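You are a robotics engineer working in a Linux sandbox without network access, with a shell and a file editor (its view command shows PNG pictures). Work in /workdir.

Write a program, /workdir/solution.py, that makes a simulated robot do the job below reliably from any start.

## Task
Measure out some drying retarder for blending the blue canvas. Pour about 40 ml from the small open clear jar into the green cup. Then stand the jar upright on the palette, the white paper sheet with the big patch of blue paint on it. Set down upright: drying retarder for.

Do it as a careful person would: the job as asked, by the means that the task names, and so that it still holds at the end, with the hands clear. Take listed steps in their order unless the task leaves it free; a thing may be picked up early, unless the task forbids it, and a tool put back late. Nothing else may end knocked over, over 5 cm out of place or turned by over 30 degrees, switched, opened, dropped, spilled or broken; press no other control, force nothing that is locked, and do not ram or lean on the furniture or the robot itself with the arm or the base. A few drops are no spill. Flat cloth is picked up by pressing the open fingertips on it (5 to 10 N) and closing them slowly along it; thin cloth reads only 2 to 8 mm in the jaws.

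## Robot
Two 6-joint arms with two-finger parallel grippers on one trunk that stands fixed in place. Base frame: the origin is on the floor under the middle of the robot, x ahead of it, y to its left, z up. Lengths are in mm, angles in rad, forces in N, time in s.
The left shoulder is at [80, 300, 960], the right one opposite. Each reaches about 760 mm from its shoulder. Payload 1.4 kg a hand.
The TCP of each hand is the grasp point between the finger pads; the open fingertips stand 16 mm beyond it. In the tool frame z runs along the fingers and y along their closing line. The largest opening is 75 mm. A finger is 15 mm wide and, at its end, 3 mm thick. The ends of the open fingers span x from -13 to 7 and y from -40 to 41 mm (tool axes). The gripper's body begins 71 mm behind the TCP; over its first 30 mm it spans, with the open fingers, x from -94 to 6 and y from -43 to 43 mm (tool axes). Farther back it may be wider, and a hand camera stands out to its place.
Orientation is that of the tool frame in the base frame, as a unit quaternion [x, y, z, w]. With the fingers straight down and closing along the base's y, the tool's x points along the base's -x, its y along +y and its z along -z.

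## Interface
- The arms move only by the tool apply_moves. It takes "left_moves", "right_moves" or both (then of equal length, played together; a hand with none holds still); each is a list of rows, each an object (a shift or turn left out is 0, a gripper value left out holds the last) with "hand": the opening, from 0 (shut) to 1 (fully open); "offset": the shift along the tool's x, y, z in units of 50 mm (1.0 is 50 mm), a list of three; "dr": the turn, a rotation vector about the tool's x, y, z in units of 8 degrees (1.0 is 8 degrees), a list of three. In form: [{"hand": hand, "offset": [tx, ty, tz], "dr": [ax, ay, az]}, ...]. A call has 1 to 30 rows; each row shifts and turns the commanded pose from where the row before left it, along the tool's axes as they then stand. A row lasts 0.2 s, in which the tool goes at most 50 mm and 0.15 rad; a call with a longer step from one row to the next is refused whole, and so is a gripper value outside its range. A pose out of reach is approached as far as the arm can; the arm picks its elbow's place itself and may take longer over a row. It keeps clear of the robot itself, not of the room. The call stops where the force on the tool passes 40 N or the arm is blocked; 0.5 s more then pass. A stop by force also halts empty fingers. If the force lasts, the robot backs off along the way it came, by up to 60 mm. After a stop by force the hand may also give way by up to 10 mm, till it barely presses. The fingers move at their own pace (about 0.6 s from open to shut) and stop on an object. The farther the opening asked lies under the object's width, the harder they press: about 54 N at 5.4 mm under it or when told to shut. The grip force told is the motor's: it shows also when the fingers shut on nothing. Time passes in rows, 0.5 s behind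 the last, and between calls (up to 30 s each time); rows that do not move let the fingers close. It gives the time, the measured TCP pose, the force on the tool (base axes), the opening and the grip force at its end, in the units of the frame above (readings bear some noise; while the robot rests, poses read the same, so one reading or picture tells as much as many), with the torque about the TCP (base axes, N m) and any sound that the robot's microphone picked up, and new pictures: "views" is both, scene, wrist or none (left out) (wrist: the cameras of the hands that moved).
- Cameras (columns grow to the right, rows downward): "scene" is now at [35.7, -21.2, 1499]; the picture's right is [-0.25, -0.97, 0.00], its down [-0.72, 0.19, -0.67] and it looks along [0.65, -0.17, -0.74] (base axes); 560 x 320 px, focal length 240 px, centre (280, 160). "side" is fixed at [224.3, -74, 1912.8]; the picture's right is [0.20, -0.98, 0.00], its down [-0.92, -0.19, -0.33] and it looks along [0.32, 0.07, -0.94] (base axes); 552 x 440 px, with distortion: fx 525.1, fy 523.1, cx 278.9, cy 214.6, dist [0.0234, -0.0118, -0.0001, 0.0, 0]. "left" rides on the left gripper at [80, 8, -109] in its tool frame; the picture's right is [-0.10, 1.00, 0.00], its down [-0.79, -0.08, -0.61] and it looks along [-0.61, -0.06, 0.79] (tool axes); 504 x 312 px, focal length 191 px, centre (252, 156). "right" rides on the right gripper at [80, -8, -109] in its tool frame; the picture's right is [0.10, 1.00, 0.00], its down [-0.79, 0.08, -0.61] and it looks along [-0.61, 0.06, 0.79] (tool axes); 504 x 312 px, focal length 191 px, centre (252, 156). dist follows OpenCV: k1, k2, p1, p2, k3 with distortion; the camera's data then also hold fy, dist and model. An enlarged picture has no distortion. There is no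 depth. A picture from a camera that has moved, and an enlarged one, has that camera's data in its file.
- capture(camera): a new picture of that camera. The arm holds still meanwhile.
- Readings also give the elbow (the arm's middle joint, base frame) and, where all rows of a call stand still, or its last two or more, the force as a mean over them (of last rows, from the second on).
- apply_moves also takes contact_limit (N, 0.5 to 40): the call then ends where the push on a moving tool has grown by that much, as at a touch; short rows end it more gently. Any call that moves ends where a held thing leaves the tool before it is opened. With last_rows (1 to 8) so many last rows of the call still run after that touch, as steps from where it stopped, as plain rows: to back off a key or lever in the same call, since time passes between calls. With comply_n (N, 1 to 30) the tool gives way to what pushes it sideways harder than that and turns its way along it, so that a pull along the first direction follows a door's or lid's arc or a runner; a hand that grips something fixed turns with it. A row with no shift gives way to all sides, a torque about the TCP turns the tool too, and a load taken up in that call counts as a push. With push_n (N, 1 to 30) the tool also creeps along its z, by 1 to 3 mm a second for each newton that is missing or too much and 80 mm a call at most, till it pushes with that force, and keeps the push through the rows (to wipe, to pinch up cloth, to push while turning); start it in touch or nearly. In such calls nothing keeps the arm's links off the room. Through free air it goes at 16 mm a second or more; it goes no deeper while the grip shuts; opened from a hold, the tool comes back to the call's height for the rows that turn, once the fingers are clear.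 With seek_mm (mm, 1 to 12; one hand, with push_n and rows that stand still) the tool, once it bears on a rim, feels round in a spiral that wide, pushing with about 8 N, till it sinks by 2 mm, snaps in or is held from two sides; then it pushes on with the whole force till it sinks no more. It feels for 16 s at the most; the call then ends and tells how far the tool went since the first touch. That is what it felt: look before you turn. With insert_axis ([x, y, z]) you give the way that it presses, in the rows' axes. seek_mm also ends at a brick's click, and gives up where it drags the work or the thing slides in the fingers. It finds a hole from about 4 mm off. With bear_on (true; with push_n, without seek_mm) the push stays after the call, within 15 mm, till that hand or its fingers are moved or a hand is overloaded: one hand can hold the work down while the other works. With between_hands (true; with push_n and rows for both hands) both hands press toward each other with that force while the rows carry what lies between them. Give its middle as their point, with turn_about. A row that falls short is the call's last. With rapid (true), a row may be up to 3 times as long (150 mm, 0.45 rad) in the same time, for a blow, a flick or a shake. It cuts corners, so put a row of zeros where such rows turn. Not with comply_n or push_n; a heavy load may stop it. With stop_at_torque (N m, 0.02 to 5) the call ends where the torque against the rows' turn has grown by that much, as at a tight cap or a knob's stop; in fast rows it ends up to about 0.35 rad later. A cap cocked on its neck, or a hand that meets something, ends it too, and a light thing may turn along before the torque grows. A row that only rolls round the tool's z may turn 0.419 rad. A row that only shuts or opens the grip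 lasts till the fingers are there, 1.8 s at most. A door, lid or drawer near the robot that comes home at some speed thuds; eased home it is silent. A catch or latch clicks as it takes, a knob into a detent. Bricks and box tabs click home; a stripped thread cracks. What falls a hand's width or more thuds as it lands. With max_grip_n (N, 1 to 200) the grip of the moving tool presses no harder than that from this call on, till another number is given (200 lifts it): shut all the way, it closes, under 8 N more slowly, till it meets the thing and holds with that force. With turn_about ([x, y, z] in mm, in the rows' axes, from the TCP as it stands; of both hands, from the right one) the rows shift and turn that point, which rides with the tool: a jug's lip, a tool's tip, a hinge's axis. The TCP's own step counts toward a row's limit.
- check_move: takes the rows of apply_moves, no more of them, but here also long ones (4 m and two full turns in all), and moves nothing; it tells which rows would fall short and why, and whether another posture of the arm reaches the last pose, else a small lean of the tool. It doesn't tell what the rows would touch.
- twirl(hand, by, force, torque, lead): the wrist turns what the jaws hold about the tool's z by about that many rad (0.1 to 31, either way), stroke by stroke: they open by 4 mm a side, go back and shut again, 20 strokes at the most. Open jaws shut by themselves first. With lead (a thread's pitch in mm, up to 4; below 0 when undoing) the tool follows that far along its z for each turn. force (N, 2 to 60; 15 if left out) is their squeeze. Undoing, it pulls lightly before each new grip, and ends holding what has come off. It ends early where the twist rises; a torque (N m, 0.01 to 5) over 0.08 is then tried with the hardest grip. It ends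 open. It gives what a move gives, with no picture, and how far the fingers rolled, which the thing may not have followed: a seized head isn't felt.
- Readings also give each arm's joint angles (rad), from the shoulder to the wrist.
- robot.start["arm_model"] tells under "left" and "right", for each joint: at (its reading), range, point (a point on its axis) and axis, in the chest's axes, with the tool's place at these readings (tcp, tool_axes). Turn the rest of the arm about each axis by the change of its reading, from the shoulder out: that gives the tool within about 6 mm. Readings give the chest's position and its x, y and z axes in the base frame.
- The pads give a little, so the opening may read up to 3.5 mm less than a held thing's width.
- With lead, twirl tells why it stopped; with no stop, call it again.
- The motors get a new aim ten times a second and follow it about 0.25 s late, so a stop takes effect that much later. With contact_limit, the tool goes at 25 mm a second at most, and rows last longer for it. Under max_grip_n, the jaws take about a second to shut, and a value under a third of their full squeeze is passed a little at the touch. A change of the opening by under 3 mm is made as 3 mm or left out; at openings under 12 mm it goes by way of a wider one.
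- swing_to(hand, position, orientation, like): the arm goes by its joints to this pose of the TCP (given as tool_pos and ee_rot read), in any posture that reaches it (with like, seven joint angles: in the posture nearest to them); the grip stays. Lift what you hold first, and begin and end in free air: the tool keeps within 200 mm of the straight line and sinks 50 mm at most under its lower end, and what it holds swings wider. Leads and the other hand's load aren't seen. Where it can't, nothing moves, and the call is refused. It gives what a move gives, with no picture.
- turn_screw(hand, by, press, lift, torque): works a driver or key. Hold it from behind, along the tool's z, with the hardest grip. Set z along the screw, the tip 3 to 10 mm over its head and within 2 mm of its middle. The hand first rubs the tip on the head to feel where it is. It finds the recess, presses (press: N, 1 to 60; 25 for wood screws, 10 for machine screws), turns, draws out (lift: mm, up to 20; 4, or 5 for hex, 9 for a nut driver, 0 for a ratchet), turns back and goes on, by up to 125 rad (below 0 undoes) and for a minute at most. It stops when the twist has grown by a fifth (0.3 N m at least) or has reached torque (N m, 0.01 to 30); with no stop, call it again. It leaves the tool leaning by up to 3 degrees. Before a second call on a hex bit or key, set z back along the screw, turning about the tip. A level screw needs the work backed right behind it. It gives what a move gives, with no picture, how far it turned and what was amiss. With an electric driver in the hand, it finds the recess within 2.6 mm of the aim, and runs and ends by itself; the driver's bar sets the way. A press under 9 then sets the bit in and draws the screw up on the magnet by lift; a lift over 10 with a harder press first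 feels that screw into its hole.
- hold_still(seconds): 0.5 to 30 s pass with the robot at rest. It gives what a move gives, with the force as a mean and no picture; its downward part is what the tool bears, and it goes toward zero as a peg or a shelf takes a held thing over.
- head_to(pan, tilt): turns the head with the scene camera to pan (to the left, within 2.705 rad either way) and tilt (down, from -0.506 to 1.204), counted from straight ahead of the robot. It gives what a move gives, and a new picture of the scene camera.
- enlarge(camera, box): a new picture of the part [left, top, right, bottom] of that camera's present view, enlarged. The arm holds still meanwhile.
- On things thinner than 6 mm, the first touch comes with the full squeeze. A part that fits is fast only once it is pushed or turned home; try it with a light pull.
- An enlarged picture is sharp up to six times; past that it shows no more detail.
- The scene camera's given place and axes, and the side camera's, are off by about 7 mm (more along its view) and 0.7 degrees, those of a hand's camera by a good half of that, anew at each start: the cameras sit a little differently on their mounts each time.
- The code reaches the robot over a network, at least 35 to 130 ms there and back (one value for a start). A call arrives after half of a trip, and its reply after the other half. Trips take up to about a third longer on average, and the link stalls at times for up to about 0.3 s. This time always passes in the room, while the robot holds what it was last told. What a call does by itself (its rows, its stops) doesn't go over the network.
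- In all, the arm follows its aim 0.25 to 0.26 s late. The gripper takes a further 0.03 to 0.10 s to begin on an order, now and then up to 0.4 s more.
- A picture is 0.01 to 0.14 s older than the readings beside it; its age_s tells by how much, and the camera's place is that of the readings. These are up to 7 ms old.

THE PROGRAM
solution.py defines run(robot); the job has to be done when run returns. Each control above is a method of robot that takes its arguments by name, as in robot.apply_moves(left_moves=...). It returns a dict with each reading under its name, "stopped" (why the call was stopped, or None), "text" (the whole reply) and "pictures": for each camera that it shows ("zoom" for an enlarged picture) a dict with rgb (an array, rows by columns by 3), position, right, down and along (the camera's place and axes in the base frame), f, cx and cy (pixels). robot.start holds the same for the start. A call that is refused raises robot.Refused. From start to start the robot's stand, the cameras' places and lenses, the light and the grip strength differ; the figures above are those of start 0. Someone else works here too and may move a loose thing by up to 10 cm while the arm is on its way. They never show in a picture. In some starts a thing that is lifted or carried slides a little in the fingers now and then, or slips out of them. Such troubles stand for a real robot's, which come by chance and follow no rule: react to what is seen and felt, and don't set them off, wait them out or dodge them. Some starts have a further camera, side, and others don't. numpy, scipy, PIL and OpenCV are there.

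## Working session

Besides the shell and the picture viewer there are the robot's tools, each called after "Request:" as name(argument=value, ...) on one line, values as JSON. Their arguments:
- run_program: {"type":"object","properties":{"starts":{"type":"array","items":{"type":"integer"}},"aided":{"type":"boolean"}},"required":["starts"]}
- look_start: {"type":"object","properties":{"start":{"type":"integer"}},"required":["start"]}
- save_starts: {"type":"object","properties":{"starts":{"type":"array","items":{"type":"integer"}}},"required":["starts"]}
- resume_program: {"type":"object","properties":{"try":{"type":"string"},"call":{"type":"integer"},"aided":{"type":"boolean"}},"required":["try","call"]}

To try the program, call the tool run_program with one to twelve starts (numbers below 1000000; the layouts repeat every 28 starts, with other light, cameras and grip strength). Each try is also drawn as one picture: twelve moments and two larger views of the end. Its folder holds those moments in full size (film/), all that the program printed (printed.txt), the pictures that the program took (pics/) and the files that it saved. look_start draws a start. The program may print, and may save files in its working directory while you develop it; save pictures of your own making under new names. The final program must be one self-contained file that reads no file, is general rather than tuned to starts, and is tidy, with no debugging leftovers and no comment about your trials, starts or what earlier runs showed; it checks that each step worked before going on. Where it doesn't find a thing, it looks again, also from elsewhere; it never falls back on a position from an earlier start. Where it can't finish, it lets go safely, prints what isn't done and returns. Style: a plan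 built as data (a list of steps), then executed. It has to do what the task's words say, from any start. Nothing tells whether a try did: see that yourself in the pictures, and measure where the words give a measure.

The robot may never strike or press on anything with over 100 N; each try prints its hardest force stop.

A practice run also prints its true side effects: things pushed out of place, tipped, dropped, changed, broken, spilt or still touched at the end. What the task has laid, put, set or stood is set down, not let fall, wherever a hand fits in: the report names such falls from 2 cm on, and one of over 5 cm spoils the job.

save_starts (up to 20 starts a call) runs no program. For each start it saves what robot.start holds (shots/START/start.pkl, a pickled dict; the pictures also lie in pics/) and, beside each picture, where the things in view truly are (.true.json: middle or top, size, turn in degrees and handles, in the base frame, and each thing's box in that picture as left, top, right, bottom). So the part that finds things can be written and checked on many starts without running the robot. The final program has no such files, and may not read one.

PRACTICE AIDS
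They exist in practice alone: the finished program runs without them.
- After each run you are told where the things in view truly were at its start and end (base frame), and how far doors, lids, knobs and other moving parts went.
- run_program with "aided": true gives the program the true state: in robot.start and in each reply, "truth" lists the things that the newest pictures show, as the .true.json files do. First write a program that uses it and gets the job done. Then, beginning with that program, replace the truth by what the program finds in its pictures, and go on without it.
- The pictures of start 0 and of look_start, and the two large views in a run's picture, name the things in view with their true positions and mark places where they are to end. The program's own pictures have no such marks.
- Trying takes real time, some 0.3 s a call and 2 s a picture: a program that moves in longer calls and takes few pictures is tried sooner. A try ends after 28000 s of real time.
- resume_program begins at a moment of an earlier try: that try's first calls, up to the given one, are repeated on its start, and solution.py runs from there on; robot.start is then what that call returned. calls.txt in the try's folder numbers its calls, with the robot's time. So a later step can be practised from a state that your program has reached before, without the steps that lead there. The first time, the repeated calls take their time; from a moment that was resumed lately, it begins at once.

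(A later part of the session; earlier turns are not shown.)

View /workdir/view/a.png

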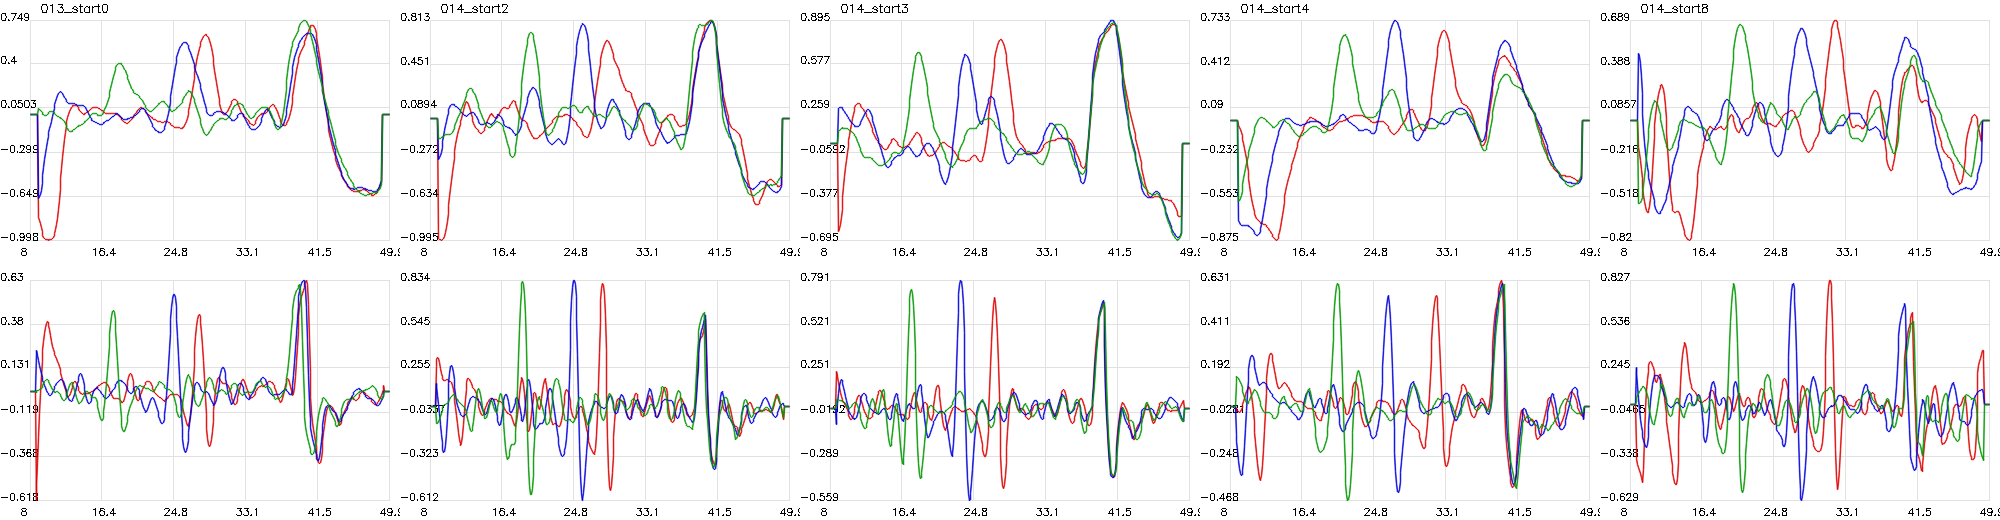

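```bash
cd /workdir && ls && cat build.sh && cat src/1_geometry.py src/2_vision.py
```

```text
build.sh
core.py
dbg.py
draw.py
exp.py
fits.pkl
kin.py
last.sh
leads.py
lib.py
mont.py
pics
plot.py
runs
shots
show.py
solution.py
src
start0
summ.py
t1.py
t10.py
t11.py
t12.py
t13.py
t14.py
t15.py
t16.py
t17.py
t2.py
t3.py
t4.py
t5.py
t6.py
t7.py
t8.py
t9.py
tools.py
view
vis.py
cd /workdir; cat src/[1-5]_*.py > core.py; cat core.py dbg.py > solution.py; python3 -c "import solution"
"""Pour 40 ml of drying retarder into the green cup, then stand the jar on the palette.

The left hand pours and the right hand, which reaches the palette, sets the jar down.
The amount is measured by the fall of the level in the jar. Lengths are in mm.
"""
import math

import cv2
import numpy as np
from scipy.spatial.transform import Rotation

UP = np.array([0.0, 0.0, 1.0])
SHOULDERS = {"left": np.array([60.0, 300.0]), "right": np.array([60.0, -300.0])}


# ------------------------------------------------------------------ geometry

def unit(v):
    return v / np.linalg.norm(v, axis=-1, keepdims=True)


def turn(axis, degrees):
    return Rotation.from_rotvec(np.asarray(axis, float) * math.radians(degrees)).as_matrix()


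def turn_vector(matrix):
    """The rotation vector of a matrix, in degrees."""
    return np.degrees(Rotation.from_matrix(matrix).as_rotvec())


def level_direction(heading):
    return turn(UP, heading)[:, 0]


def heading_of(v):
    return math.degrees(math.atan2(v[1], v[0]))


def angle_between(a, b):
    return math.degrees(math.acos(np.clip(a @ b, -1, 1)))


def leaning(axis):
    """The shortest turn that takes the vertical to this axis."""
    return turn(unit(np.cross(UP, axis) + 1e-12), angle_between(UP, axis))


def pointing(heading, pitch):
    """A hand that points along a heading, pitched up from straight down."""
    return turn(UP, heading) @ turn([0, 1, 0], -pitch) @ np.diag([-1.0, 1.0, -1.0])


class Pose:
    def __init__(self, p=(0, 0, 0), R=np.eye(3)):
        self.p, self.R = np.array(p, float), Rotation.from_matrix(R).as_matrix()

    def __matmul__(self, other):
        return Pose(self.at(other.p), self.R @ other.R)

    def inv(self):
        return Pose(-self.R.T @ self.p, self.R.T)

    def at(self, point):
        return self.p + np.asarray(point, float) @ self.R.T

    def shifted(self, by):
        return Pose(self.p + by, self.R)

    def facing(self, heading):
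        """The same place and z axis, with the x axis toward a heading."""
        return Pose(self.p, leaning(self.axis) @ turn(UP, heading))

    def toward(self, other, share):
        return Pose(self.p + share * (other.p - self.p),
                    turn(turn_vector(other.R @ self.R.T), share) @ self.R)

    def gap(self, other):
        """Distance and angle to another pose."""
        return np.linalg.norm(other.p - self.p), np.linalg.norm(turn_vector(other.R @ self.R.T))

    @property
    def axis(self):
        return self.R[:, 2]


# ------------------------------------------------------------------ pictures

class View:
    """A picture with the pose of its camera (x right, y down, z along)."""

    def __init__(self, rgb, pose, f, centre):
        self.rgb, self.pose, self.f, self.centre = rgb, pose, f, centre

    @classmethod
    def of(cls, picture):
        axes = np.column_stack([picture["right"], picture["down"], picture["along"]])
        centre = np.array([picture["cx"], picture["cy"]], float)
        return cls(picture["rgb"], Pose(picture["position"], axes), picture["f"], centre)

    def posed(self, pose):
        return View(self.rgb, pose, self.f, self.centre)

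    def within(self, frame):
        return self.posed(frame.inv() @ self.pose)

    def project(self, points):
        local = (np.asarray(points, float) - self.pose.p) @ self.pose.R
        return self.centre + self.f * local[..., :2] / np.maximum(local[..., 2:], 1)

    def ray(self, pixel):
        return self.pose.R @ np.append((pixel - self.centre) / self.f, 1)

    def scale(self, point):
        """Pixels per mm at a point."""
        return self.f / max((point - self.pose.p) @ self.pose.axis, 1)

    def box(self, point, radius):
        """The part of the picture to enlarge for a ball around a point."""
        size = np.array(self.rgb.shape[1::-1], float)
        half = size / 2 * np.clip(2 * radius * self.scale(point) / size[1], 1 / 6, 1)
        middle = np.clip(self.project(point), half, size - half)
        return [int(round(v)) for v in (*(middle - half), *(middle + half))]

    def log_colour(self):
        return np.log(self.rgb.astype(np.float32) + 30)


def blur(image, sigma):
    return cv2.GaussianBlur(image, (0, 0), max(sigma, 0.5))


def sample(image, pixels):
    flat = (pixels - 0.5).reshape(-1, pixels.shape[-2], 2).astype(np.float32)
    parts = [cv2.remap(image, flat[i:i + 30000], None, cv2.INTER_LINEAR) for i in range(0, len(flat), 30000)]
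    return np.concatenate(parts).reshape(pixels.shape[:-1] + image.shape[2:])


def blobs(mask, least):
    """The pixels (column, row) of each connected part of a mask, the largest first."""
    _, labels, stats, _ = cv2.connectedComponentsWithStats(mask.astype(np.uint8))
    order = [k for k in 1 + np.argsort(-stats[1:, 4]) if stats[k, 4] >= least]
    return [np.argwhere(labels == k)[:, ::-1] + 0.5 for k in order[:5]]


def climb(score, start, spread, stages):
    """Random search for the best parameters, in stages of (step size, data)."""
    rng, best = np.random.default_rng(0), start[None]
    for step, data in stages:
        for _ in range(3):
            noise = step * rng.normal(size=(150, len(spread))) @ spread
            tried = np.vstack([best, best[rng.integers(0, len(best), 150)] + noise])
            scores = score(data, tried)
            best = tried[np.argsort(-scores)[:8]]
    return float(scores.max()), best[0]


def edge_field(image, scale):
    """Per pixel: cosine and sine of twice the edge direction, and thin dark lines."""
    smooth = blur(image, 0.7)
    gx, gy = cv2.Scharr(smooth, -1, 1, 0) / 32, cv2.Scharr(smooth, -1, 0, 1) / 32
    xx, yy, xy = (gx * gx).sum(2), (gy * gy).sum(2), (gx * gy).sum(2)
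    energy = xx + yy + max(8 * np.median(xx + yy), 2e-4)
    width = 2 * int(1.3 * scale + 0.5) + 1
    dark = cv2.morphologyEx(smooth.mean(2), cv2.MORPH_BLACKHAT, np.ones((width, width), np.uint8))
    field = np.dstack([(xx - yy) / energy, 2 * xy / energy, 2 * dark / (dark + 0.25)])
    return field - 0.8 * blur(field, 5 * scale)


class RoundThing:
    """The outline of a round vessel, and its fit to a picture.

    rings: radius, height, arc (degrees from the side that faces the camera), weight as an
    edge, weight as a dark line. sides: two points (radius, height) and a weight.
    A placement is a row: x, y and z of the base, and the lean toward x and y in degrees.
    """

    def __init__(self, height, rings, sides):
        self.height, self.rings, self.sides = height, rings, sides

    @staticmethod
    def axes(placements):
        return unit(np.column_stack([np.radians(placements[:, 3:]), np.ones(len(placements))]))

    def outline(self, eye, placements):
        base, axis = placements[:, :3], self.axes(placements)
        eye_height = ((eye - base) * axis).sum(1, keepdims=True)
        front = eye - base - eye_height * axis
        eye_range = np.linalg.norm(front, axis=1, keepdims=True)
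        points, tangents, weights = [], [], []

        def add(point, tangent, weight):
            parts = np.broadcast_arrays(*point, *tangent, eye_range)
            points.append(np.stack(parts[:3], -1))
            tangents.append(np.stack(parts[3:6], -1))
            weights.extend([weight] * parts[0].shape[1])

        for r, z, arc, edge, dark in self.rings:
            a = np.radians(np.arange(arc[0] + 4, arc[1], 8))
            add((r * np.cos(a), r * np.sin(a), z), (-np.sin(a), np.cos(a), 0), (edge, dark))
        for low, high, edge in self.sides:
            r, z = np.linspace(low, high, max(3, int((high[1] - low[1]) / 3))).T
            slope = (high[0] - low[0]) / (high[1] - low[1])
            cos = np.clip((r + slope * (eye_height - z)) / eye_range, -0.95, 0.95)
            for sin in (np.sqrt(1 - cos ** 2), -np.sqrt(1 - cos ** 2)):
                add((r * cos, r * sin, z), (slope * cos, slope * sin, 1), (edge, 0))
        frames = np.stack([unit(front), np.cross(axis, unit(front)), axis], 1)
        return (base[:, None] + np.hstack(points) @ frames, np.hstack(tangents) @ frames,
                np.array(weights) / np.sum(weights))

    def template(self, view, placements):
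        points, tangents, weights = self.outline(view.pose.p, placements)
        pixels = view.project(points)
        tx, ty = np.moveaxis(unit(view.project(points + 0.1 * tangents) - pixels), -1, 0)
        edge, dark = weights.T
        return pixels, np.stack([edge * (ty * ty - tx * tx), -2 * edge * tx * ty, dark + 0 * tx], -1)

    def scores(self, view, field, placements):
        pixels, weights = self.template(view, placements)
        return (sample(field, pixels) * weights).sum((1, 2))

    def fit(self, view, guess, shift, depth, lean):
        """Score and pose of the best match within a shift, a depth and a lean of the guess."""
        view, middle = view.within(guess), 0.55 * self.height
        scale, distance = view.scale(middle * UP), np.linalg.norm(middle * UP - view.pose.p)
        raw = edge_field(view.log_colour(), scale)
        along = unit(middle * UP - view.pose.p)
        across = unit(np.cross(UP, along))
        moves = np.zeros((5, 5))
        moves[:3, :3] = along, across, np.cross(along, across)
        moves[3:, :2], moves[3:, 3:] = -math.radians(middle) * np.eye(2), np.eye(2)

        depths = np.linspace(-depth, depth, 2 * math.ceil(depth / (0.035 * distance)) + 1)
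        leans = np.linspace(-lean, lean, 2 * math.ceil(lean / 3) + 1)
        coarse = np.array([(d, 0, 0, a, b) for d in depths for a in leans for b in leans]) @ moves
        steps = np.arange(-shift, shift + 1, max(1.2, shift / 24))
        slides = np.stack(np.meshgrid(steps, steps), -1).reshape(-1, 1, 2)
        stages = [(step, blur(raw, step * scale)) for step in (1.0, 0.7, 0.45)]
        matches = []
        for placement, pixels, weights in zip(coarse, *self.template(view, coarse)):
            scores = sample(stages[0][1], pixels + slides * scale).reshape(len(slides), -1) @ weights.ravel()
            slide = slides[scores.argmax(), 0] * scale / view.scale(placement[:3] + middle * UP)
            matches.append((scores.max(), placement + np.append(view.pose.R[:, :2] @ slide, [0, 0])))
        seeds = []
        for _, placement in sorted(matches, key=lambda match: -match[0]):
            if all(np.linalg.norm((placement - seed) * [0.5, 0.5, 1, 0.5, 0.5]) > 3 for seed in seeds):
                seeds.append(placement)

        spread = moves * np.array([distance / 70, 0.7, 0.7, min(lean, 1.2), min(lean, 1.2)])[:, None]
        results = [climb(lambda field, tried: self.scores(view, field, tried), seed, spread, stages)
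                   for seed in seeds[:5]]
        score, best = max(results, key=lambda result: result[0])
        return score, guess @ Pose(best[:3], leaning(self.axes(best[None])[0]))


JAR = RoundThing(82,
                 rings=[(27.8, 81.4, (-180, 180), 1, 0), (29.2, 66, (-100, 100), 0.7, 1),
                        (27.8, 66.8, (100, 260), 0.3, 0.3), (33.5, 51.8, (110, 250), 0.7, 0),
                        (32.5, 1, (-80, 80), 0.5, 0)],
                 sides=[((33.5, 6), (33.5, 56), 1.5), ((32.2, 58), (28.2, 64.5), 1), ((28.8, 68), (28.8, 80), 0.7)])
CUP = RoundThing(100,
                 rings=[(36.5, 99.5, (85, 275), 1, 0), (34.5, 100, (-70, 70), 0.6, 0), (27, 0.5, (-80, 80), 1, 0)],
                 sides=[((27.3, 3), (36, 96), 1)])

# The edge of an open finger as its hand's camera sees it, in the tool frame.
FINGER_EDGE = np.array([[6, 58.4, -42.9], [6, 44.6, -11.6], [5.5, 40.4, 15], [5.3, 38.3, 15],
                        [-4.9, 37.5, 12.9], [-18.3, 37.5, -2], [-34.9, 37.5, -30.2]])


def mount_error(view):
    """Score and shift of a hand camera, given in the tool frame, that puts the fingers in place."""
    pieces = np.diff(FINGER_EDGE, axis=0)
    points = (FINGER_EDGE[:-1] + np.linspace(0.1, 0.9, 9)[:, None, None] * pieces).reshape(-1, 3)
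    tangents = np.tile(pieces, (9, 1))
    points, tangents = np.vstack([points, points * [1, -1, 1]]), np.vstack([tangents, tangents * [-1, 1, -1]])
    normals = unit(view.project(points + 0.01 * tangents) - view.project(points)) @ [[0, 1], [-1, 0]]
    grey, scale = view.log_colour().mean(2), view.scale(np.zeros(3))

    def score(stage, shifts):
        (reach, image), pixels = stage, view.project(points - shifts[:, None])
        return np.tanh(4 * (sample(image, pixels + reach * normals) - sample(image, pixels - reach * normals))).mean(1)

    stages = [(step, (step * scale, blur(grey, 0.7 * step * scale))) for step in (1.2, 0.6, 0.3)]
    shifts = np.stack(np.meshgrid(*[np.arange(-12, 12.1, 1.5)] * 3), -1).reshape(-1, 3)
    return climb(score, shifts[score(stages[0][1], shifts).argmax()], 0.8 * np.eye(3), stages)


def cup_candidates(view):
    """Where green blobs would stand if they had the size of the cup."""
    red, green, blue = np.moveaxis(blur(view.log_colour(), 0.7), -1, 0)
    for pixels in blobs((green - (red + blue) / 2 > 0.1) & (green > np.maximum(red, blue)), 60):
        ray = view.ray(pixels.mean(0))
        steep = abs(unit(ray)[2])
        area = 6300 * math.sqrt(1 - steep ** 2) + 3200 * steep
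        depth = view.f * math.sqrt(area * np.linalg.norm(ray) / len(pixels))
        yield Pose(view.pose.p + depth * ray - 0.55 * CUP.height * UP)


def jar_candidates(view, centre, span):
    """The best matches of the jar's outline on the table within a span (x, y) of a centre."""
    scale = view.scale(centre)
    field = blur(edge_field(view.log_colour(), scale), 1.3 * scale)
    xs, ys = (np.arange(c - s, c + s, 3.0) for c, s in zip(centre, span))
    rows = [np.array([(x, y, centre[2], 0, 0) for y in ys]) for x in xs]
    scores = np.concatenate([JAR.scores(view, field, row) for row in rows])
    places = np.vstack(rows)[:, :3]
    for _ in range(4):
        best = places[scores.argmax()]
        scores[np.linalg.norm(places - best, axis=1) < 35] = -1
        yield Pose(best)


def level_from_above(view, jar):
    """Contrast and height of the liquid's surface, which shows as a faintly green disc."""
    view = view.within(jar.facing(heading_of(view.pose.p - jar.p)))
    tint = blur(view.log_colour() @ np.float32([-0.5, 1, -0.5]), 0.8)
    levels = np.arange(6, 58, 0.1)

    def rim_contrast(arc):
        a = np.radians(np.arange(*arc, 1.5))
        ring = np.column_stack([np.cos(a), np.sin(a), 0 * a])
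        mean = lambda r: sample(tint, view.project(r * ring + levels[:, None, None] * UP)).mean(1)
        return sum(mean(32.3 - d) - mean(32.3 + d) for d in (0.5, 1, 1.5)) / 3

    contrast = rim_contrast((-50, 50)) + rim_contrast((140, 220))
    return contrast.max(), levels[contrast.argmax()]


def bare_spot(view, centre, span):
    """The bare paper between the palette's two patches of paint, or None if they don't show."""
    xs, ys = (np.arange(c - s, c + s, 2.0) for c, s in zip(centre, span))
    grid = np.stack(np.meshgrid(xs, ys, [centre[2]]), -1)[:, :, 0]
    red, green, blue = np.moveaxis(sample(view.log_colour(), view.project(grid)), -1, 0)
    blueness = blue - (red + green) / 2
    blueness -= np.median(blueness)
    disc = cv2.getStructuringElement(cv2.MORPH_ELLIPSE, (7, 7))
    paint = cv2.morphologyEx((blueness > 0.7).astype(np.uint8), cv2.MORPH_OPEN, disc[::2, ::2])
    for pixels in blobs(cv2.morphologyEx(paint, cv2.MORPH_CLOSE, disc), 1200):
        points = grid[pixels[:, 1].astype(int), pixels[:, 0].astype(int), :2]
        variances, axes = np.linalg.eigh(np.cov(points.T))
        width, length = 4 * np.sqrt(variances)
        if not (65 < width < 115 and 125 < length < 190):
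            continue
        middle, across = points.mean(0), axes[:, 0]
        beside = lambda side: blueness[np.linalg.norm(grid[..., :2] - middle - 72 * side, axis=-1) < 25].sum()
        across = max((across, -across), key=beside)
        along = np.array([-across[1], across[0]])
        return np.append(middle - 88 * along + 55 * across, centre[2])
    return None
```

```bash
cd /workdir && cat src/3_liquid.py src/4_robot.py
```

```text
# ------------------------------------------------------------------ the liquid

JAR_INSIDE = np.array([(2, 30), (5, 32.3), (56, 32.3), (65, 27.3), (82, 27.3)])   # height, radius
LIP = np.array([27.3, 0, 82])
HEIGHTS = np.arange(JAR_INSIDE[0, 0] + 0.25, JAR_INSIDE[-1, 0], 0.5)
RADII = np.interp(HEIGHTS, *JAR_INSIDE.T)
TILTS = np.arange(5, 89, 0.5)


def volume_at_level(level):
    return np.interp(level, HEIGHTS + 0.25, np.cumsum(np.pi * RADII ** 2) * 0.5 / 1000)


def volume_at_tilt(tilt):
    """The ml that stay in the jar at a tilt."""
    chord = np.clip((LIP[0] - (LIP[2] - HEIGHTS) / math.tan(math.radians(tilt))) / RADII, -1, 1)
    return np.sum(RADII ** 2 * (np.arccos(chord) - chord * np.sqrt(1 - chord ** 2))) * 0.5 / 1000


def tilt_for_volume(volume):
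    return float(np.interp(-volume, [-volume_at_tilt(tilt) for tilt in TILTS], TILTS))


# ------------------------------------------------------------------ the robot

class Setback(Exception):
    """A step did not work; the plan can be taken up again at an earlier step."""


class Failure(Exception):
    """The job cannot be finished."""


def eased(count):
    share = np.arange(1, count + 1) / count
    return share * share * (3 - 2 * share)


class Hand:
    """One arm. Its joints are soft, so the command leads the pose by whatever gets it there."""

    def __init__(self, robot, side):
        self.robot, self.side = robot, side
        self.skew = np.eye(3)      # from the tool's axes as read to its true ones
        self.mount = None          # how far the camera sits off its given place
        self.load = None           # the held jar in the tool frame
        self.sag = Pose()          # the part of the lead that bears the load
        self.note(robot.start)
        self.command = self.reading
        self.wide = View.of(robot.start["pictures"][side])
        self.camera = self.reading.inv() @ self.wide.pose

    def note(self, reply):
        rotation = Rotation.from_quat(reply[self.side + "_ee_rot"]).as_matrix()
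        self.reading = Pose(reply[self.side + "_tool_pos"], rotation)
        self.opening = reply[self.side + "_opening"]
        if reply["stopped"] or "out of reach" in reply["text"]:
            self.command = self.reading

    @property
    def pose(self):
        return self.reading @ Pose(R=self.skew)

    @property
    def jar(self):
        return self.pose @ self.load

    @property
    def lead(self):
        return self.reading.inv() @ self.command

    def play(self, rows):
        reply = self.robot.apply_moves(**{self.side + "_moves": rows})
        self.note(reply)
        if self.load is not None and (self.opening < 55 or "left the tool" in reply["text"]):
            self.load = None
            raise Setback("the jar slipped out of the fingers")
        if reply["stopped"]:
            raise Setback(f"the {self.side} arm stopped: {reply['stopped']}")

    def send(self, commands):
        steps = [a.inv() @ b for a, b in zip([self.command] + commands, commands)]
        rows = [{"offset": (s.p / 50).tolist(), "dr": (turn_vector(s.R) / 8).tolist()} for s in steps]
        for first in range(0, len(rows), 30):
            for step in steps[first:first + 30]:
                self.command = self.command @ step
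            self.play(rows[first:first + 30])

    def follow(self, path):
        shift, rotation = self.command.p - self.pose.p, self.command.R @ self.pose.R.T
        self.send([Pose(pose.p + shift, rotation @ pose.R) for pose in path])

    def move(self, target, pace=30):
        """Go straight to a pose, by at most pace mm a row."""
        distance, angle = self.pose.gap(target)
        count = max(1, math.ceil(1.5 * max(distance, 5.5 * angle) / pace))
        self.follow([self.pose.toward(target, share) for share in eased(count)])

    def reach(self, target, within=3.0, pace=30):
        """Go to a pose and work off what friction leaves undone."""
        for _ in range(4):
            self.move(target, pace)
            distance, angle = self.pose.gap(target)
            if distance < within and angle < within / 2:
                return
        if distance > within + 12:
            raise Setback(f"the {self.side} hand ended {distance:.0f} mm off its goal")

    def rest(self, seconds):
        self.play([{}] * round(seconds / 0.2))

    def grip(self, opening):
        self.play([{"hand": opening}])

    def look(self, point, radius):
        camera = self.camera if self.mount is None else self.camera.shifted(self.mount)
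        box = self.wide.posed(self.pose @ camera).box(point, radius)
        view = View.of(self.robot.enlarge(camera=self.side, box=box)["pictures"]["zoom"])
        self.reading = view.pose @ self.camera.inv()
        return view.posed(self.pose @ camera)

    def calibrate(self):
        """Place the camera by the open fingers in its picture."""
        if self.mount is None:
            score, shift = mount_error(self.look(self.pose.at([-12, 0, -5]), 50).within(self.pose))
            if score > 0.7:
                self.mount = shift

    def level_by(self, standing):
        """Correct the hand's axes by a thing that stands upright, and give its true pose."""
        relative = self.pose.inv() @ standing
        self.skew = self.reading.R.T @ leaning(standing.axis).T @ self.pose.R
        return self.pose @ relative


class Head:
    def __init__(self, robot):
        self.robot, self.wide = robot, None

    def turn_to(self, pan):
        self.wide = View.of(self.robot.head_to(pan=pan, tilt=0.85)["pictures"]["scene"])

    def look(self, point, radius):
        return View.of(self.robot.enlarge(camera="scene", box=self.wide.box(point, radius))["pictures"]["zoom"])

    def search(self, finder, name):
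        """Run a finder with the head as it stands, then from other directions."""
        for pan in (None, 0.0, 0.35, -0.35):
            if pan is not None:
                self.turn_to(pan)
            found = finder() if self.wide else None
            if found is not None:
                return found
        raise Failure(f"{name} is nowhere to be seen")
```

```bash
cd /workdir && cat src/5_job.py dbg.py t16.py t17.py show.py leads.py
```

```text
# ------------------------------------------------------------------ the job

GRIP_PITCH = {"left": 50, "right": 35}      # degrees up from straight down
GRIP_POINT = np.array([6.0, 0.0, 34.0])     # the TCP in the jar's frame, x away from the arm
APPROACH = [((-75, 0, 95), (42, 30, 6)),    # stops short of the grip, and the search at each
            ((-70, 0, 6), (14, 14, 3)),
            ((-36, 0, 1), (8, 8, 3)),
            ((0, 0, 0), (7, 7, 3))]
POUR_HEADING = 20                           # degrees left of the way from the shoulder to the cup
POUR_SIDE = 62                              # the jar tips this far left of the hand's heading
SEEN = 0.3                                  # the least score of a thing that is really there


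class Job:
    def __init__(self, robot):
        self.head = Head(robot)
        self.hands = {side: Hand(robot, side) for side in SHOULDERS}
        self.cup = self.jar = self.spot = None      # as the head last saw them
        self.home = None                            # where the jar first stood
        self.offset = np.zeros(3)                   # from the head's places to the gripping hand's
        self.full = self.volume = None              # ml in the jar at first and now

    # ---- looking

    def find_cup(self):
        for guess in cup_candidates(self.head.wide):
            score, cup = CUP.fit(self.head.look(guess.at(50 * UP), 90), guess, 16, 60, 0)
            if score > SEEN:
                return cup

    def find_jar(self):
        middle = np.array([520, 0, self.cup.p[2]])
        for guess in jar_candidates(self.head.look(middle, 230), middle, (200, 330)):
            view = self.head.look(guess.at(41 * UP), 70)
            score, jar = JAR.fit(view, guess, 10, 25, 0)
            contrast, level = level_from_above(view, jar)
            if score > SEEN:
                self.volume = volume_at_level(level)
                return jar

    def find_spot(self):
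        return bare_spot(self.head.wide, np.array([600, 0, self.cup.p[2]]), (300, 600))

    def survey(self):
        self.head.turn_to(0.0)
        self.cup = self.head.search(self.find_cup, "the green cup")
        self.jar = self.head.search(self.find_jar, "the jar")
        self.spot = self.head.search(self.find_spot, "the palette")
        if self.home is None:
            self.home, self.full = self.jar, self.volume

    # ---- handling

    def park(self, side):
        hand, out = self.hands[side], np.sign(SHOULDERS[side][1])
        hand.move(hand.pose.shifted(max(0, 985 - hand.pose.p[2]) * UP), 45)
        hand.move(Pose([340, out * 450, 1050], pointing(out * 28, 55)), 45)

    def clear_hands(self):
        for side, hand in self.hands.items():
            hand.calibrate()
            self.park(side)

    def take_jar(self, side):
        hand = self.hands[side]
        heading = heading_of(self.jar.p[:2] - SHOULDERS[side])
        jar, grip = self.jar.facing(heading), Pose(GRIP_POINT, pointing(0, GRIP_PITCH[side]))
        for stop, search in APPROACH:
            hand.reach(jar @ grip.shifted(stop), 2.5 if stop[2] < 10 else 8)
            hand.calibrate()
            score, seen = JAR.fit(hand.look(jar.at(41 * UP), 52 + search[0]), jar, *search)
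            if score < 0.22:
                raise Setback("the jar is not where it was")
            jar = hand.level_by(seen)
        if hand.pose.gap(jar @ grip)[0] > 3.5:
            hand.reach(jar @ grip, 2.5)
        hand.grip(0)
        if not 60 < hand.opening < 71:
            raise Setback("the fingers did not close on the jar")
        hand.load = hand.pose.inv() @ jar
        self.check_load(hand)
        self.offset = hand.jar.p - self.jar.p
        unloaded = hand.lead
        hand.reach(hand.pose.shifted(45 * UP), 5, 12)
        hand.sag = unloaded.inv() @ hand.lead
        self.check_load(hand)

    def check_load(self, hand):
        view = hand.look(hand.jar.at(41 * UP), 60)
        score, jar = JAR.fit(view, hand.jar, 10, 7, 3)
        hand.load = hand.pose.inv() @ jar
        return view

    def carry(self, hand, jar_pose, within=6, pace=25):
        hand.reach(jar_pose @ hand.load.inv(), within, pace)

    def set_down(self, side, place):
        hand = self.hands[side]
        place = Pose(place).facing(heading_of(place[:2] - SHOULDERS[side]))
        self.carry(hand, place.shifted(60 * UP))
        self.check_load(hand)
        self.carry(hand, place.shifted(18 * UP), 3, 12)
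        hand.move(place @ hand.load.inv(), 6)
        relaxed = hand.command @ hand.sag.inv()
        hand.send([hand.command.toward(relaxed, share) for share in eased(6)])
        for _ in range(5):
            height = hand.pose.p[2]
            hand.move(hand.pose.shifted(-8 * UP), 4)
            if height - hand.pose.p[2] < 2.5:
                break
        else:
            raise Setback("the jar did not meet the table")
        hand.move(hand.pose.shifted(8 * UP), 4)
        hand.load = None
        hand.grip(1)
        away = hand.pose.shifted(-75 * place.R[:, 0] + 40 * UP)
        hand.move(away, 15)
        self.park(side)

    def put_back(self, side):
        self.set_down(side, self.home.p + self.offset)

    def stand_on_palette(self, side):
        self.set_down(side, np.append(self.spot[:2], self.jar.p[2]) + self.offset)

    # ---- pouring

    def over_cup(self, cup, tilt):
        """The jar's pose at a tilt, with its lip over the cup and its body clear of the rim."""
        t = math.radians(max(tilt, 1))
        under = min(6 / math.sin(t) + 38 / math.tan(t), 82 * math.cos(t) + 6 * math.sin(t))
        lip, tipped = np.array([-9, 0, CUP.height + max(under + 16, 34)]), turn([0, 1, 0], tilt)
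        return cup @ Pose(R=turn(UP, POUR_HEADING + POUR_SIDE)) @ Pose(lip - tipped @ LIP, tipped @ turn(UP, -POUR_SIDE))

    def beside_cup(self, cup, tilt):
        return cup @ Pose([-100, -105, CUP.height + 35], turn(UP, -12) @ turn([0, 1, 0], tilt))

    def tip(self, hand, cup, start, end, degrees_per_row):
        count = math.ceil(1.5 * abs(end - start) / degrees_per_row)
        hand.follow([self.over_cup(cup, start + share * (end - start)) @ hand.load.inv() for share in eased(count)])

    def sight_cup(self, hand, cup, search):
        score, seen = CUP.fit(hand.look(cup.at(50 * UP), 60 + search[0]), cup, *search)
        if score < SEEN:
            raise Setback("the cup is not where it was")
        return seen

    def pour(self, side, ml):
        hand = self.hands[side]
        heading = heading_of(self.cup.p[:2] - SHOULDERS[side])
        cup = self.cup.shifted(self.offset).facing(heading)
        inward = -50 * level_direction(heading_of(hand.jar.p[:2] - SHOULDERS[side]))
        hand.move(hand.pose.shifted(inward + 85 * UP))
        self.carry(hand, self.beside_cup(cup, 20))
        cup = hand.level_by(self.sight_cup(hand, cup, (40, 30, 6)))
        self.carry(hand, self.beside_cup(cup, 20), 3)
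        self.check_load(hand)
        brim = tilt_for_volume(self.volume)
        for amount in (22, ml):
            goal = tilt_for_volume(self.volume - amount)
            self.carry(hand, self.over_cup(cup, 20))
            self.tip(hand, cup, 20, brim - 8, 5)
            self.carry(hand, self.over_cup(cup, brim - 8), 4)
            self.probe(hand, cup)
            self.tip(hand, cup, brim - 8, goal - 1.5, 1.5)
            for _ in range(6):
                short = goal - angle_between(UP, hand.jar.axis)
                if short < 0.3:
                    break
                pivot = Pose(hand.jar.at(LIP @ turn(UP, -POUR_SIDE)), cup.R @ turn(UP, POUR_HEADING + POUR_SIDE))
                hand.move(pivot @ Pose(R=turn([0, 1, 0], 0.8 * short)) @ pivot.inv() @ hand.pose, 5)
            hand.rest(4)
            self.probe(hand, cup)
            self.tip(hand, cup, goal, 20, 4)
            self.carry(hand, self.beside_cup(cup, 20), 3)
            self.check_load(hand)
        self.carry(hand, self.beside_cup(cup, 0))


# ---- development wrapper
import pickle
np.set_printoptions(precision=1,suppress=True,linewidth=200)
REC=[]; TRUTH={}; STATE={'n':0}
class Spy:
    def __init__(s,robot): s._r=robot; s.start=robot.start; s.Refused=robot.Refused; s.see(robot.start)
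    def see(s,r):
        for t in r.get('truth') or []:
            o=TRUTH.get(t['name'])
            if o and t['name'] in ('mixing cup','palette sheet') and np.linalg.norm(np.subtract(o['centre'],t['centre']))>4: print('  !! moved',t['name'],o['centre'],t['centre'])
            TRUTH[t['name']]=t
    def __getattr__(s,n):
        def f(**k):
            r=getattr(s._r,n)(**k); STATE['n']+=1; s.see(r)
            if 'time' in r: STATE['t']=r['time']
            for l in r['text'].split('\n'):
                if any(w in l for w in ('out of reach','stopped','sound','heard')): print('  |',STATE['n'],l[:150])
            REC.append(('call',STATE['n'],n,{a:b for a,b in r.items() if a not in('pictures','truth','text')},TRUTH.get('drying retarder jar')))
            return r
        return f
def pk(p): return (p.p,p.R)
def rec(kind,view,**k): REC.append((kind,STATE['n'],dict(pose=pk(view.pose),f=view.f,centre=view.centre),k,dict(TRUTH)))
_fit=RoundThing.fit
def fit(self,view,guess,*search):
    sc,p=_fit(self,view,guess,*search); rec('fit',view,thing='jar' if self is JAR else 'cup',guess=pk(guess),out=pk(p),score=sc,search=search)
    d=guess.inv()@p
    if VERBOSE: print('   fit',STATE['n'],'jar' if self is JAR else 'cup','%.2f'%sc,d.p,turn_vector(d.R)[:2])
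    return sc,p
RoundThing.fit=fit
VERBOSE=False
_play=Hand.play
def play(self,rows):
    try: _play(self,rows)
    finally: REC.append(('cmd',STATE['n'],self.side,pk(self.command),pk(self.reading),self.skew,None if self.load is None else pk(self.load)))
Hand.play=play
_me=mount_error
def mount_error(v):
    r=_me(v); REC.append(('mount',STATE['n'],r))
    if VERBOSE or r[0]<.8: print('   mount %.2f'%r[0],r[1])
    return r
def probe(self,hand,cup):
    v=hand.look(cup.at(50*UP),75); sc,c=CUP.fit(v,cup,15,15,6)
    v=hand.look(hand.jar.at(41*UP),60); sj,j=JAR.fit(v,hand.jar,8,7,3)
    t=TRUTH.get('drying retarder jar',{})
    print('   probe',STATE['n'],'read %.1f'%angle_between(UP,hand.jar.axis),'bycup %.1f'%angle_between(c.axis,hand.jar.axis),'both %.1f'%angle_between(c.axis,j.axis),'true',t.get('tilt'),'sc %.2f %.2f'%(sc,sj),'lip',(c.inv()@hand.jar).at(LIP@turn(UP,-POUR_SIDE)))
Job.probe=probe
def run(robot):
    job=Job(Spy(robot))
    try:
        for name,*a in [('clear_hands',),('survey',),('take_jar','left'),('pour','left',40),('put_back','left'),('survey',),('take_jar','right'),('stand_on_palette','right'),('survey',)]:
            getattr(job,name)(*a); t=TRUTH.get('drying retarder jar',{})
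            if name=='survey': print('survey',STATE['n'],'vol %.1f'%job.volume,'jar',job.jar.p,'spot',job.spot,t.get('centre'))
            if name=='take_jar': h=job.hands[a[0]]; print(name,STATE['n'],'tcp in jar',h.load.inv().p,'skew',turn_vector(h.skew),'mount',h.mount,'sag',h.sag.p,'open',h.opening)
    except (Setback,Failure) as e: print('ENDED',name,STATE['n'],e)
    finally: print('t',STATE.get('t')); pickle.dump(REC,open('rec.pkl','wb'))
from show import *
from plot import plot
np.set_printoptions(precision=1,suppress=True,linewidth=200)
RUNS={'013_start0':(89.1,55.4),'014_start2':(89.5,60),'014_start3':(82.6,50.1),'014_start4':(100.3,61.9),'014_start8':(96.3,58.6)}
def inspections(run):
    return [r for r in records(run) if r[0]=='fit' and r[3]['thing']=='jar' and r[3]['search'][0]==10 and 14<angle_between(UP,r[3]['out'][1][:,2])<26]
if __name__=='__main__':
  ims=[]
  for k in (0,2):
   for mode in (0,1):
    for run in RUNS:
        r=inspections(run)[k]; v=view_of(run,r); P=Pose(*r[3]['out']); L=blur(v.log_colour(),1)
        t=L@np.float32([-.5,1,-.5]); u=v.project(P.at(28*UP)).astype(int)
        im=np.clip(v.rgb[:,:,::-1]*1.5,0,255).astype(np.uint8) if mode==0 else cv2.cvtColor(np.clip(128+3000*(t-np.median(t[u[1]-60:u[1]+60,u[0]-60:u[0]+60])),0,255).astype(np.uint8),cv2.COLOR_GRAY2BGR)
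        ims.append(cv2.resize(im[max(0,u[1]-85):u[1]+85,u[0]-110:u[0]+110][::-1,::-1],(352,272),interpolation=cv2.INTER_CUBIC))
  cv2.imwrite('view/a.png',grid(ims,5))
from t16 import *
def profile(v,P,arc,r=32.3,z=np.arange(8,50,.1)):
    up=P.R.T@UP; w=v.within(P); a=np.radians(heading_of(w.pose.p)+np.arange(*arc,.5)); ring=r*np.c_[np.cos(a),np.sin(a),0*a]; ring[:,2]=-(ring@up)/up[2]
    return z,sample(blur(v.log_colour(),.6),w.project(ring+z[:,None,None]*UP))
ims=[]
for run,hv in RUNS.items():
    out=[];ser=[];ser2=[]
    for r in inspections(run):
        v=view_of(run,r); P=Pose(*r[3]['out']); z,S=profile(v,P,(135,200))
        t=S@np.float32([-.5,1,-.5]); t=cv2.blur(t,(15,9)); d=np.zeros_like(t); d[10:-10]=t[:-20]-t[20:]; c=np.tanh(d/.015).mean(1)
        g=cv2.blur(S.mean(2),(15,3)); l=np.zeros_like(g); l[7:-7]=(g[:-14]+g[14:])/2-g[7:-7]; l=np.tanh(l/.03).mean(1)
        m=(z>13)&(z<38); out.append((z[m][c[m].argmax()],z[m][l[m].argmax()])); ser.append((z,c)); ser2.append((z,l))
    out=volume_at_level(np.array(out)); print(run,hv,round(hv[0]-hv[1],1),out[:,0],round(out[0,0]-out[2,0],1),out[:,1],round(out[0,1]-out[2,1],1)); ims+=[plot(ser,title=run),plot(ser2)]
cv2.imwrite('view/a.png',grid(ims[0::2]+ims[1::2],5))
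from core import *
from draw import draw
from plot import grid
import pickle,sys,glob,functools
@functools.cache
def records(run): return pickle.load(open(f'runs/{run}/rec.pkl','rb'))
def view_of(run,r):
    fs=[f for f in sorted(glob.glob(f'runs/{run}/pics/*.png')) if '/000_' not in f]
    n=sum(1 for c in records(run) if c[0]=='call' and c[1]<=r[1] and c[2] in('enlarge','capture','head_to')); f=fs[n-1]
    return View(cv2.imread(f)[:,:,::-1].copy(),Pose(*r[2]['pose']),r[2]['f'],r[2]['centre'])
def overlay(run,r,k=1.0):
    v=view_of(run,r); im=draw(v,JAR if r[3]['thing']=='jar' else CUP,Pose(*r[3]['out']),k)
    if v.rgb.shape[1]==504: im=im[::-1,::-1].copy()
    cv2.putText(im,'%s %d %.2f'%(run,r[1],r[3]['score']),(5,15),0,.5,(0,255,255),2); return im
if __name__=='__main__':
    run=sys.argv[1]; sel=[int(a) for a in sys.argv[2:]]
    ims=[overlay(run,r) for r in records(run) if r[0]=='fit' and (not sel or r[1] in sel)]
    cv2.imwrite('view/a.png',grid(ims,3 if len(ims)<10 else 4))
from show import *
np.set_printoptions(precision=1,suppress=True,linewidth=200)
R=records(sys.argv[1]); a,b=map(int,sys.argv[2:4]); C={r[1]:r for r in R if r[0]=='call'}
for r in R:
    if r[0]=='cmd' and a<=r[1]<=b:
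        c=C[r[1]]; T=c[4] or {}
        print(r[1],r[2][0],c[3]['time'],r[4][0],'lead',r[3][0]-r[4][0],turn_vector(r[3][1]@r[4][1].T),'F',c[3][r[2]+'_contact_force'],c[3][r[2]+'_opening'],T.get('centre'),T.get('tilt'))
```

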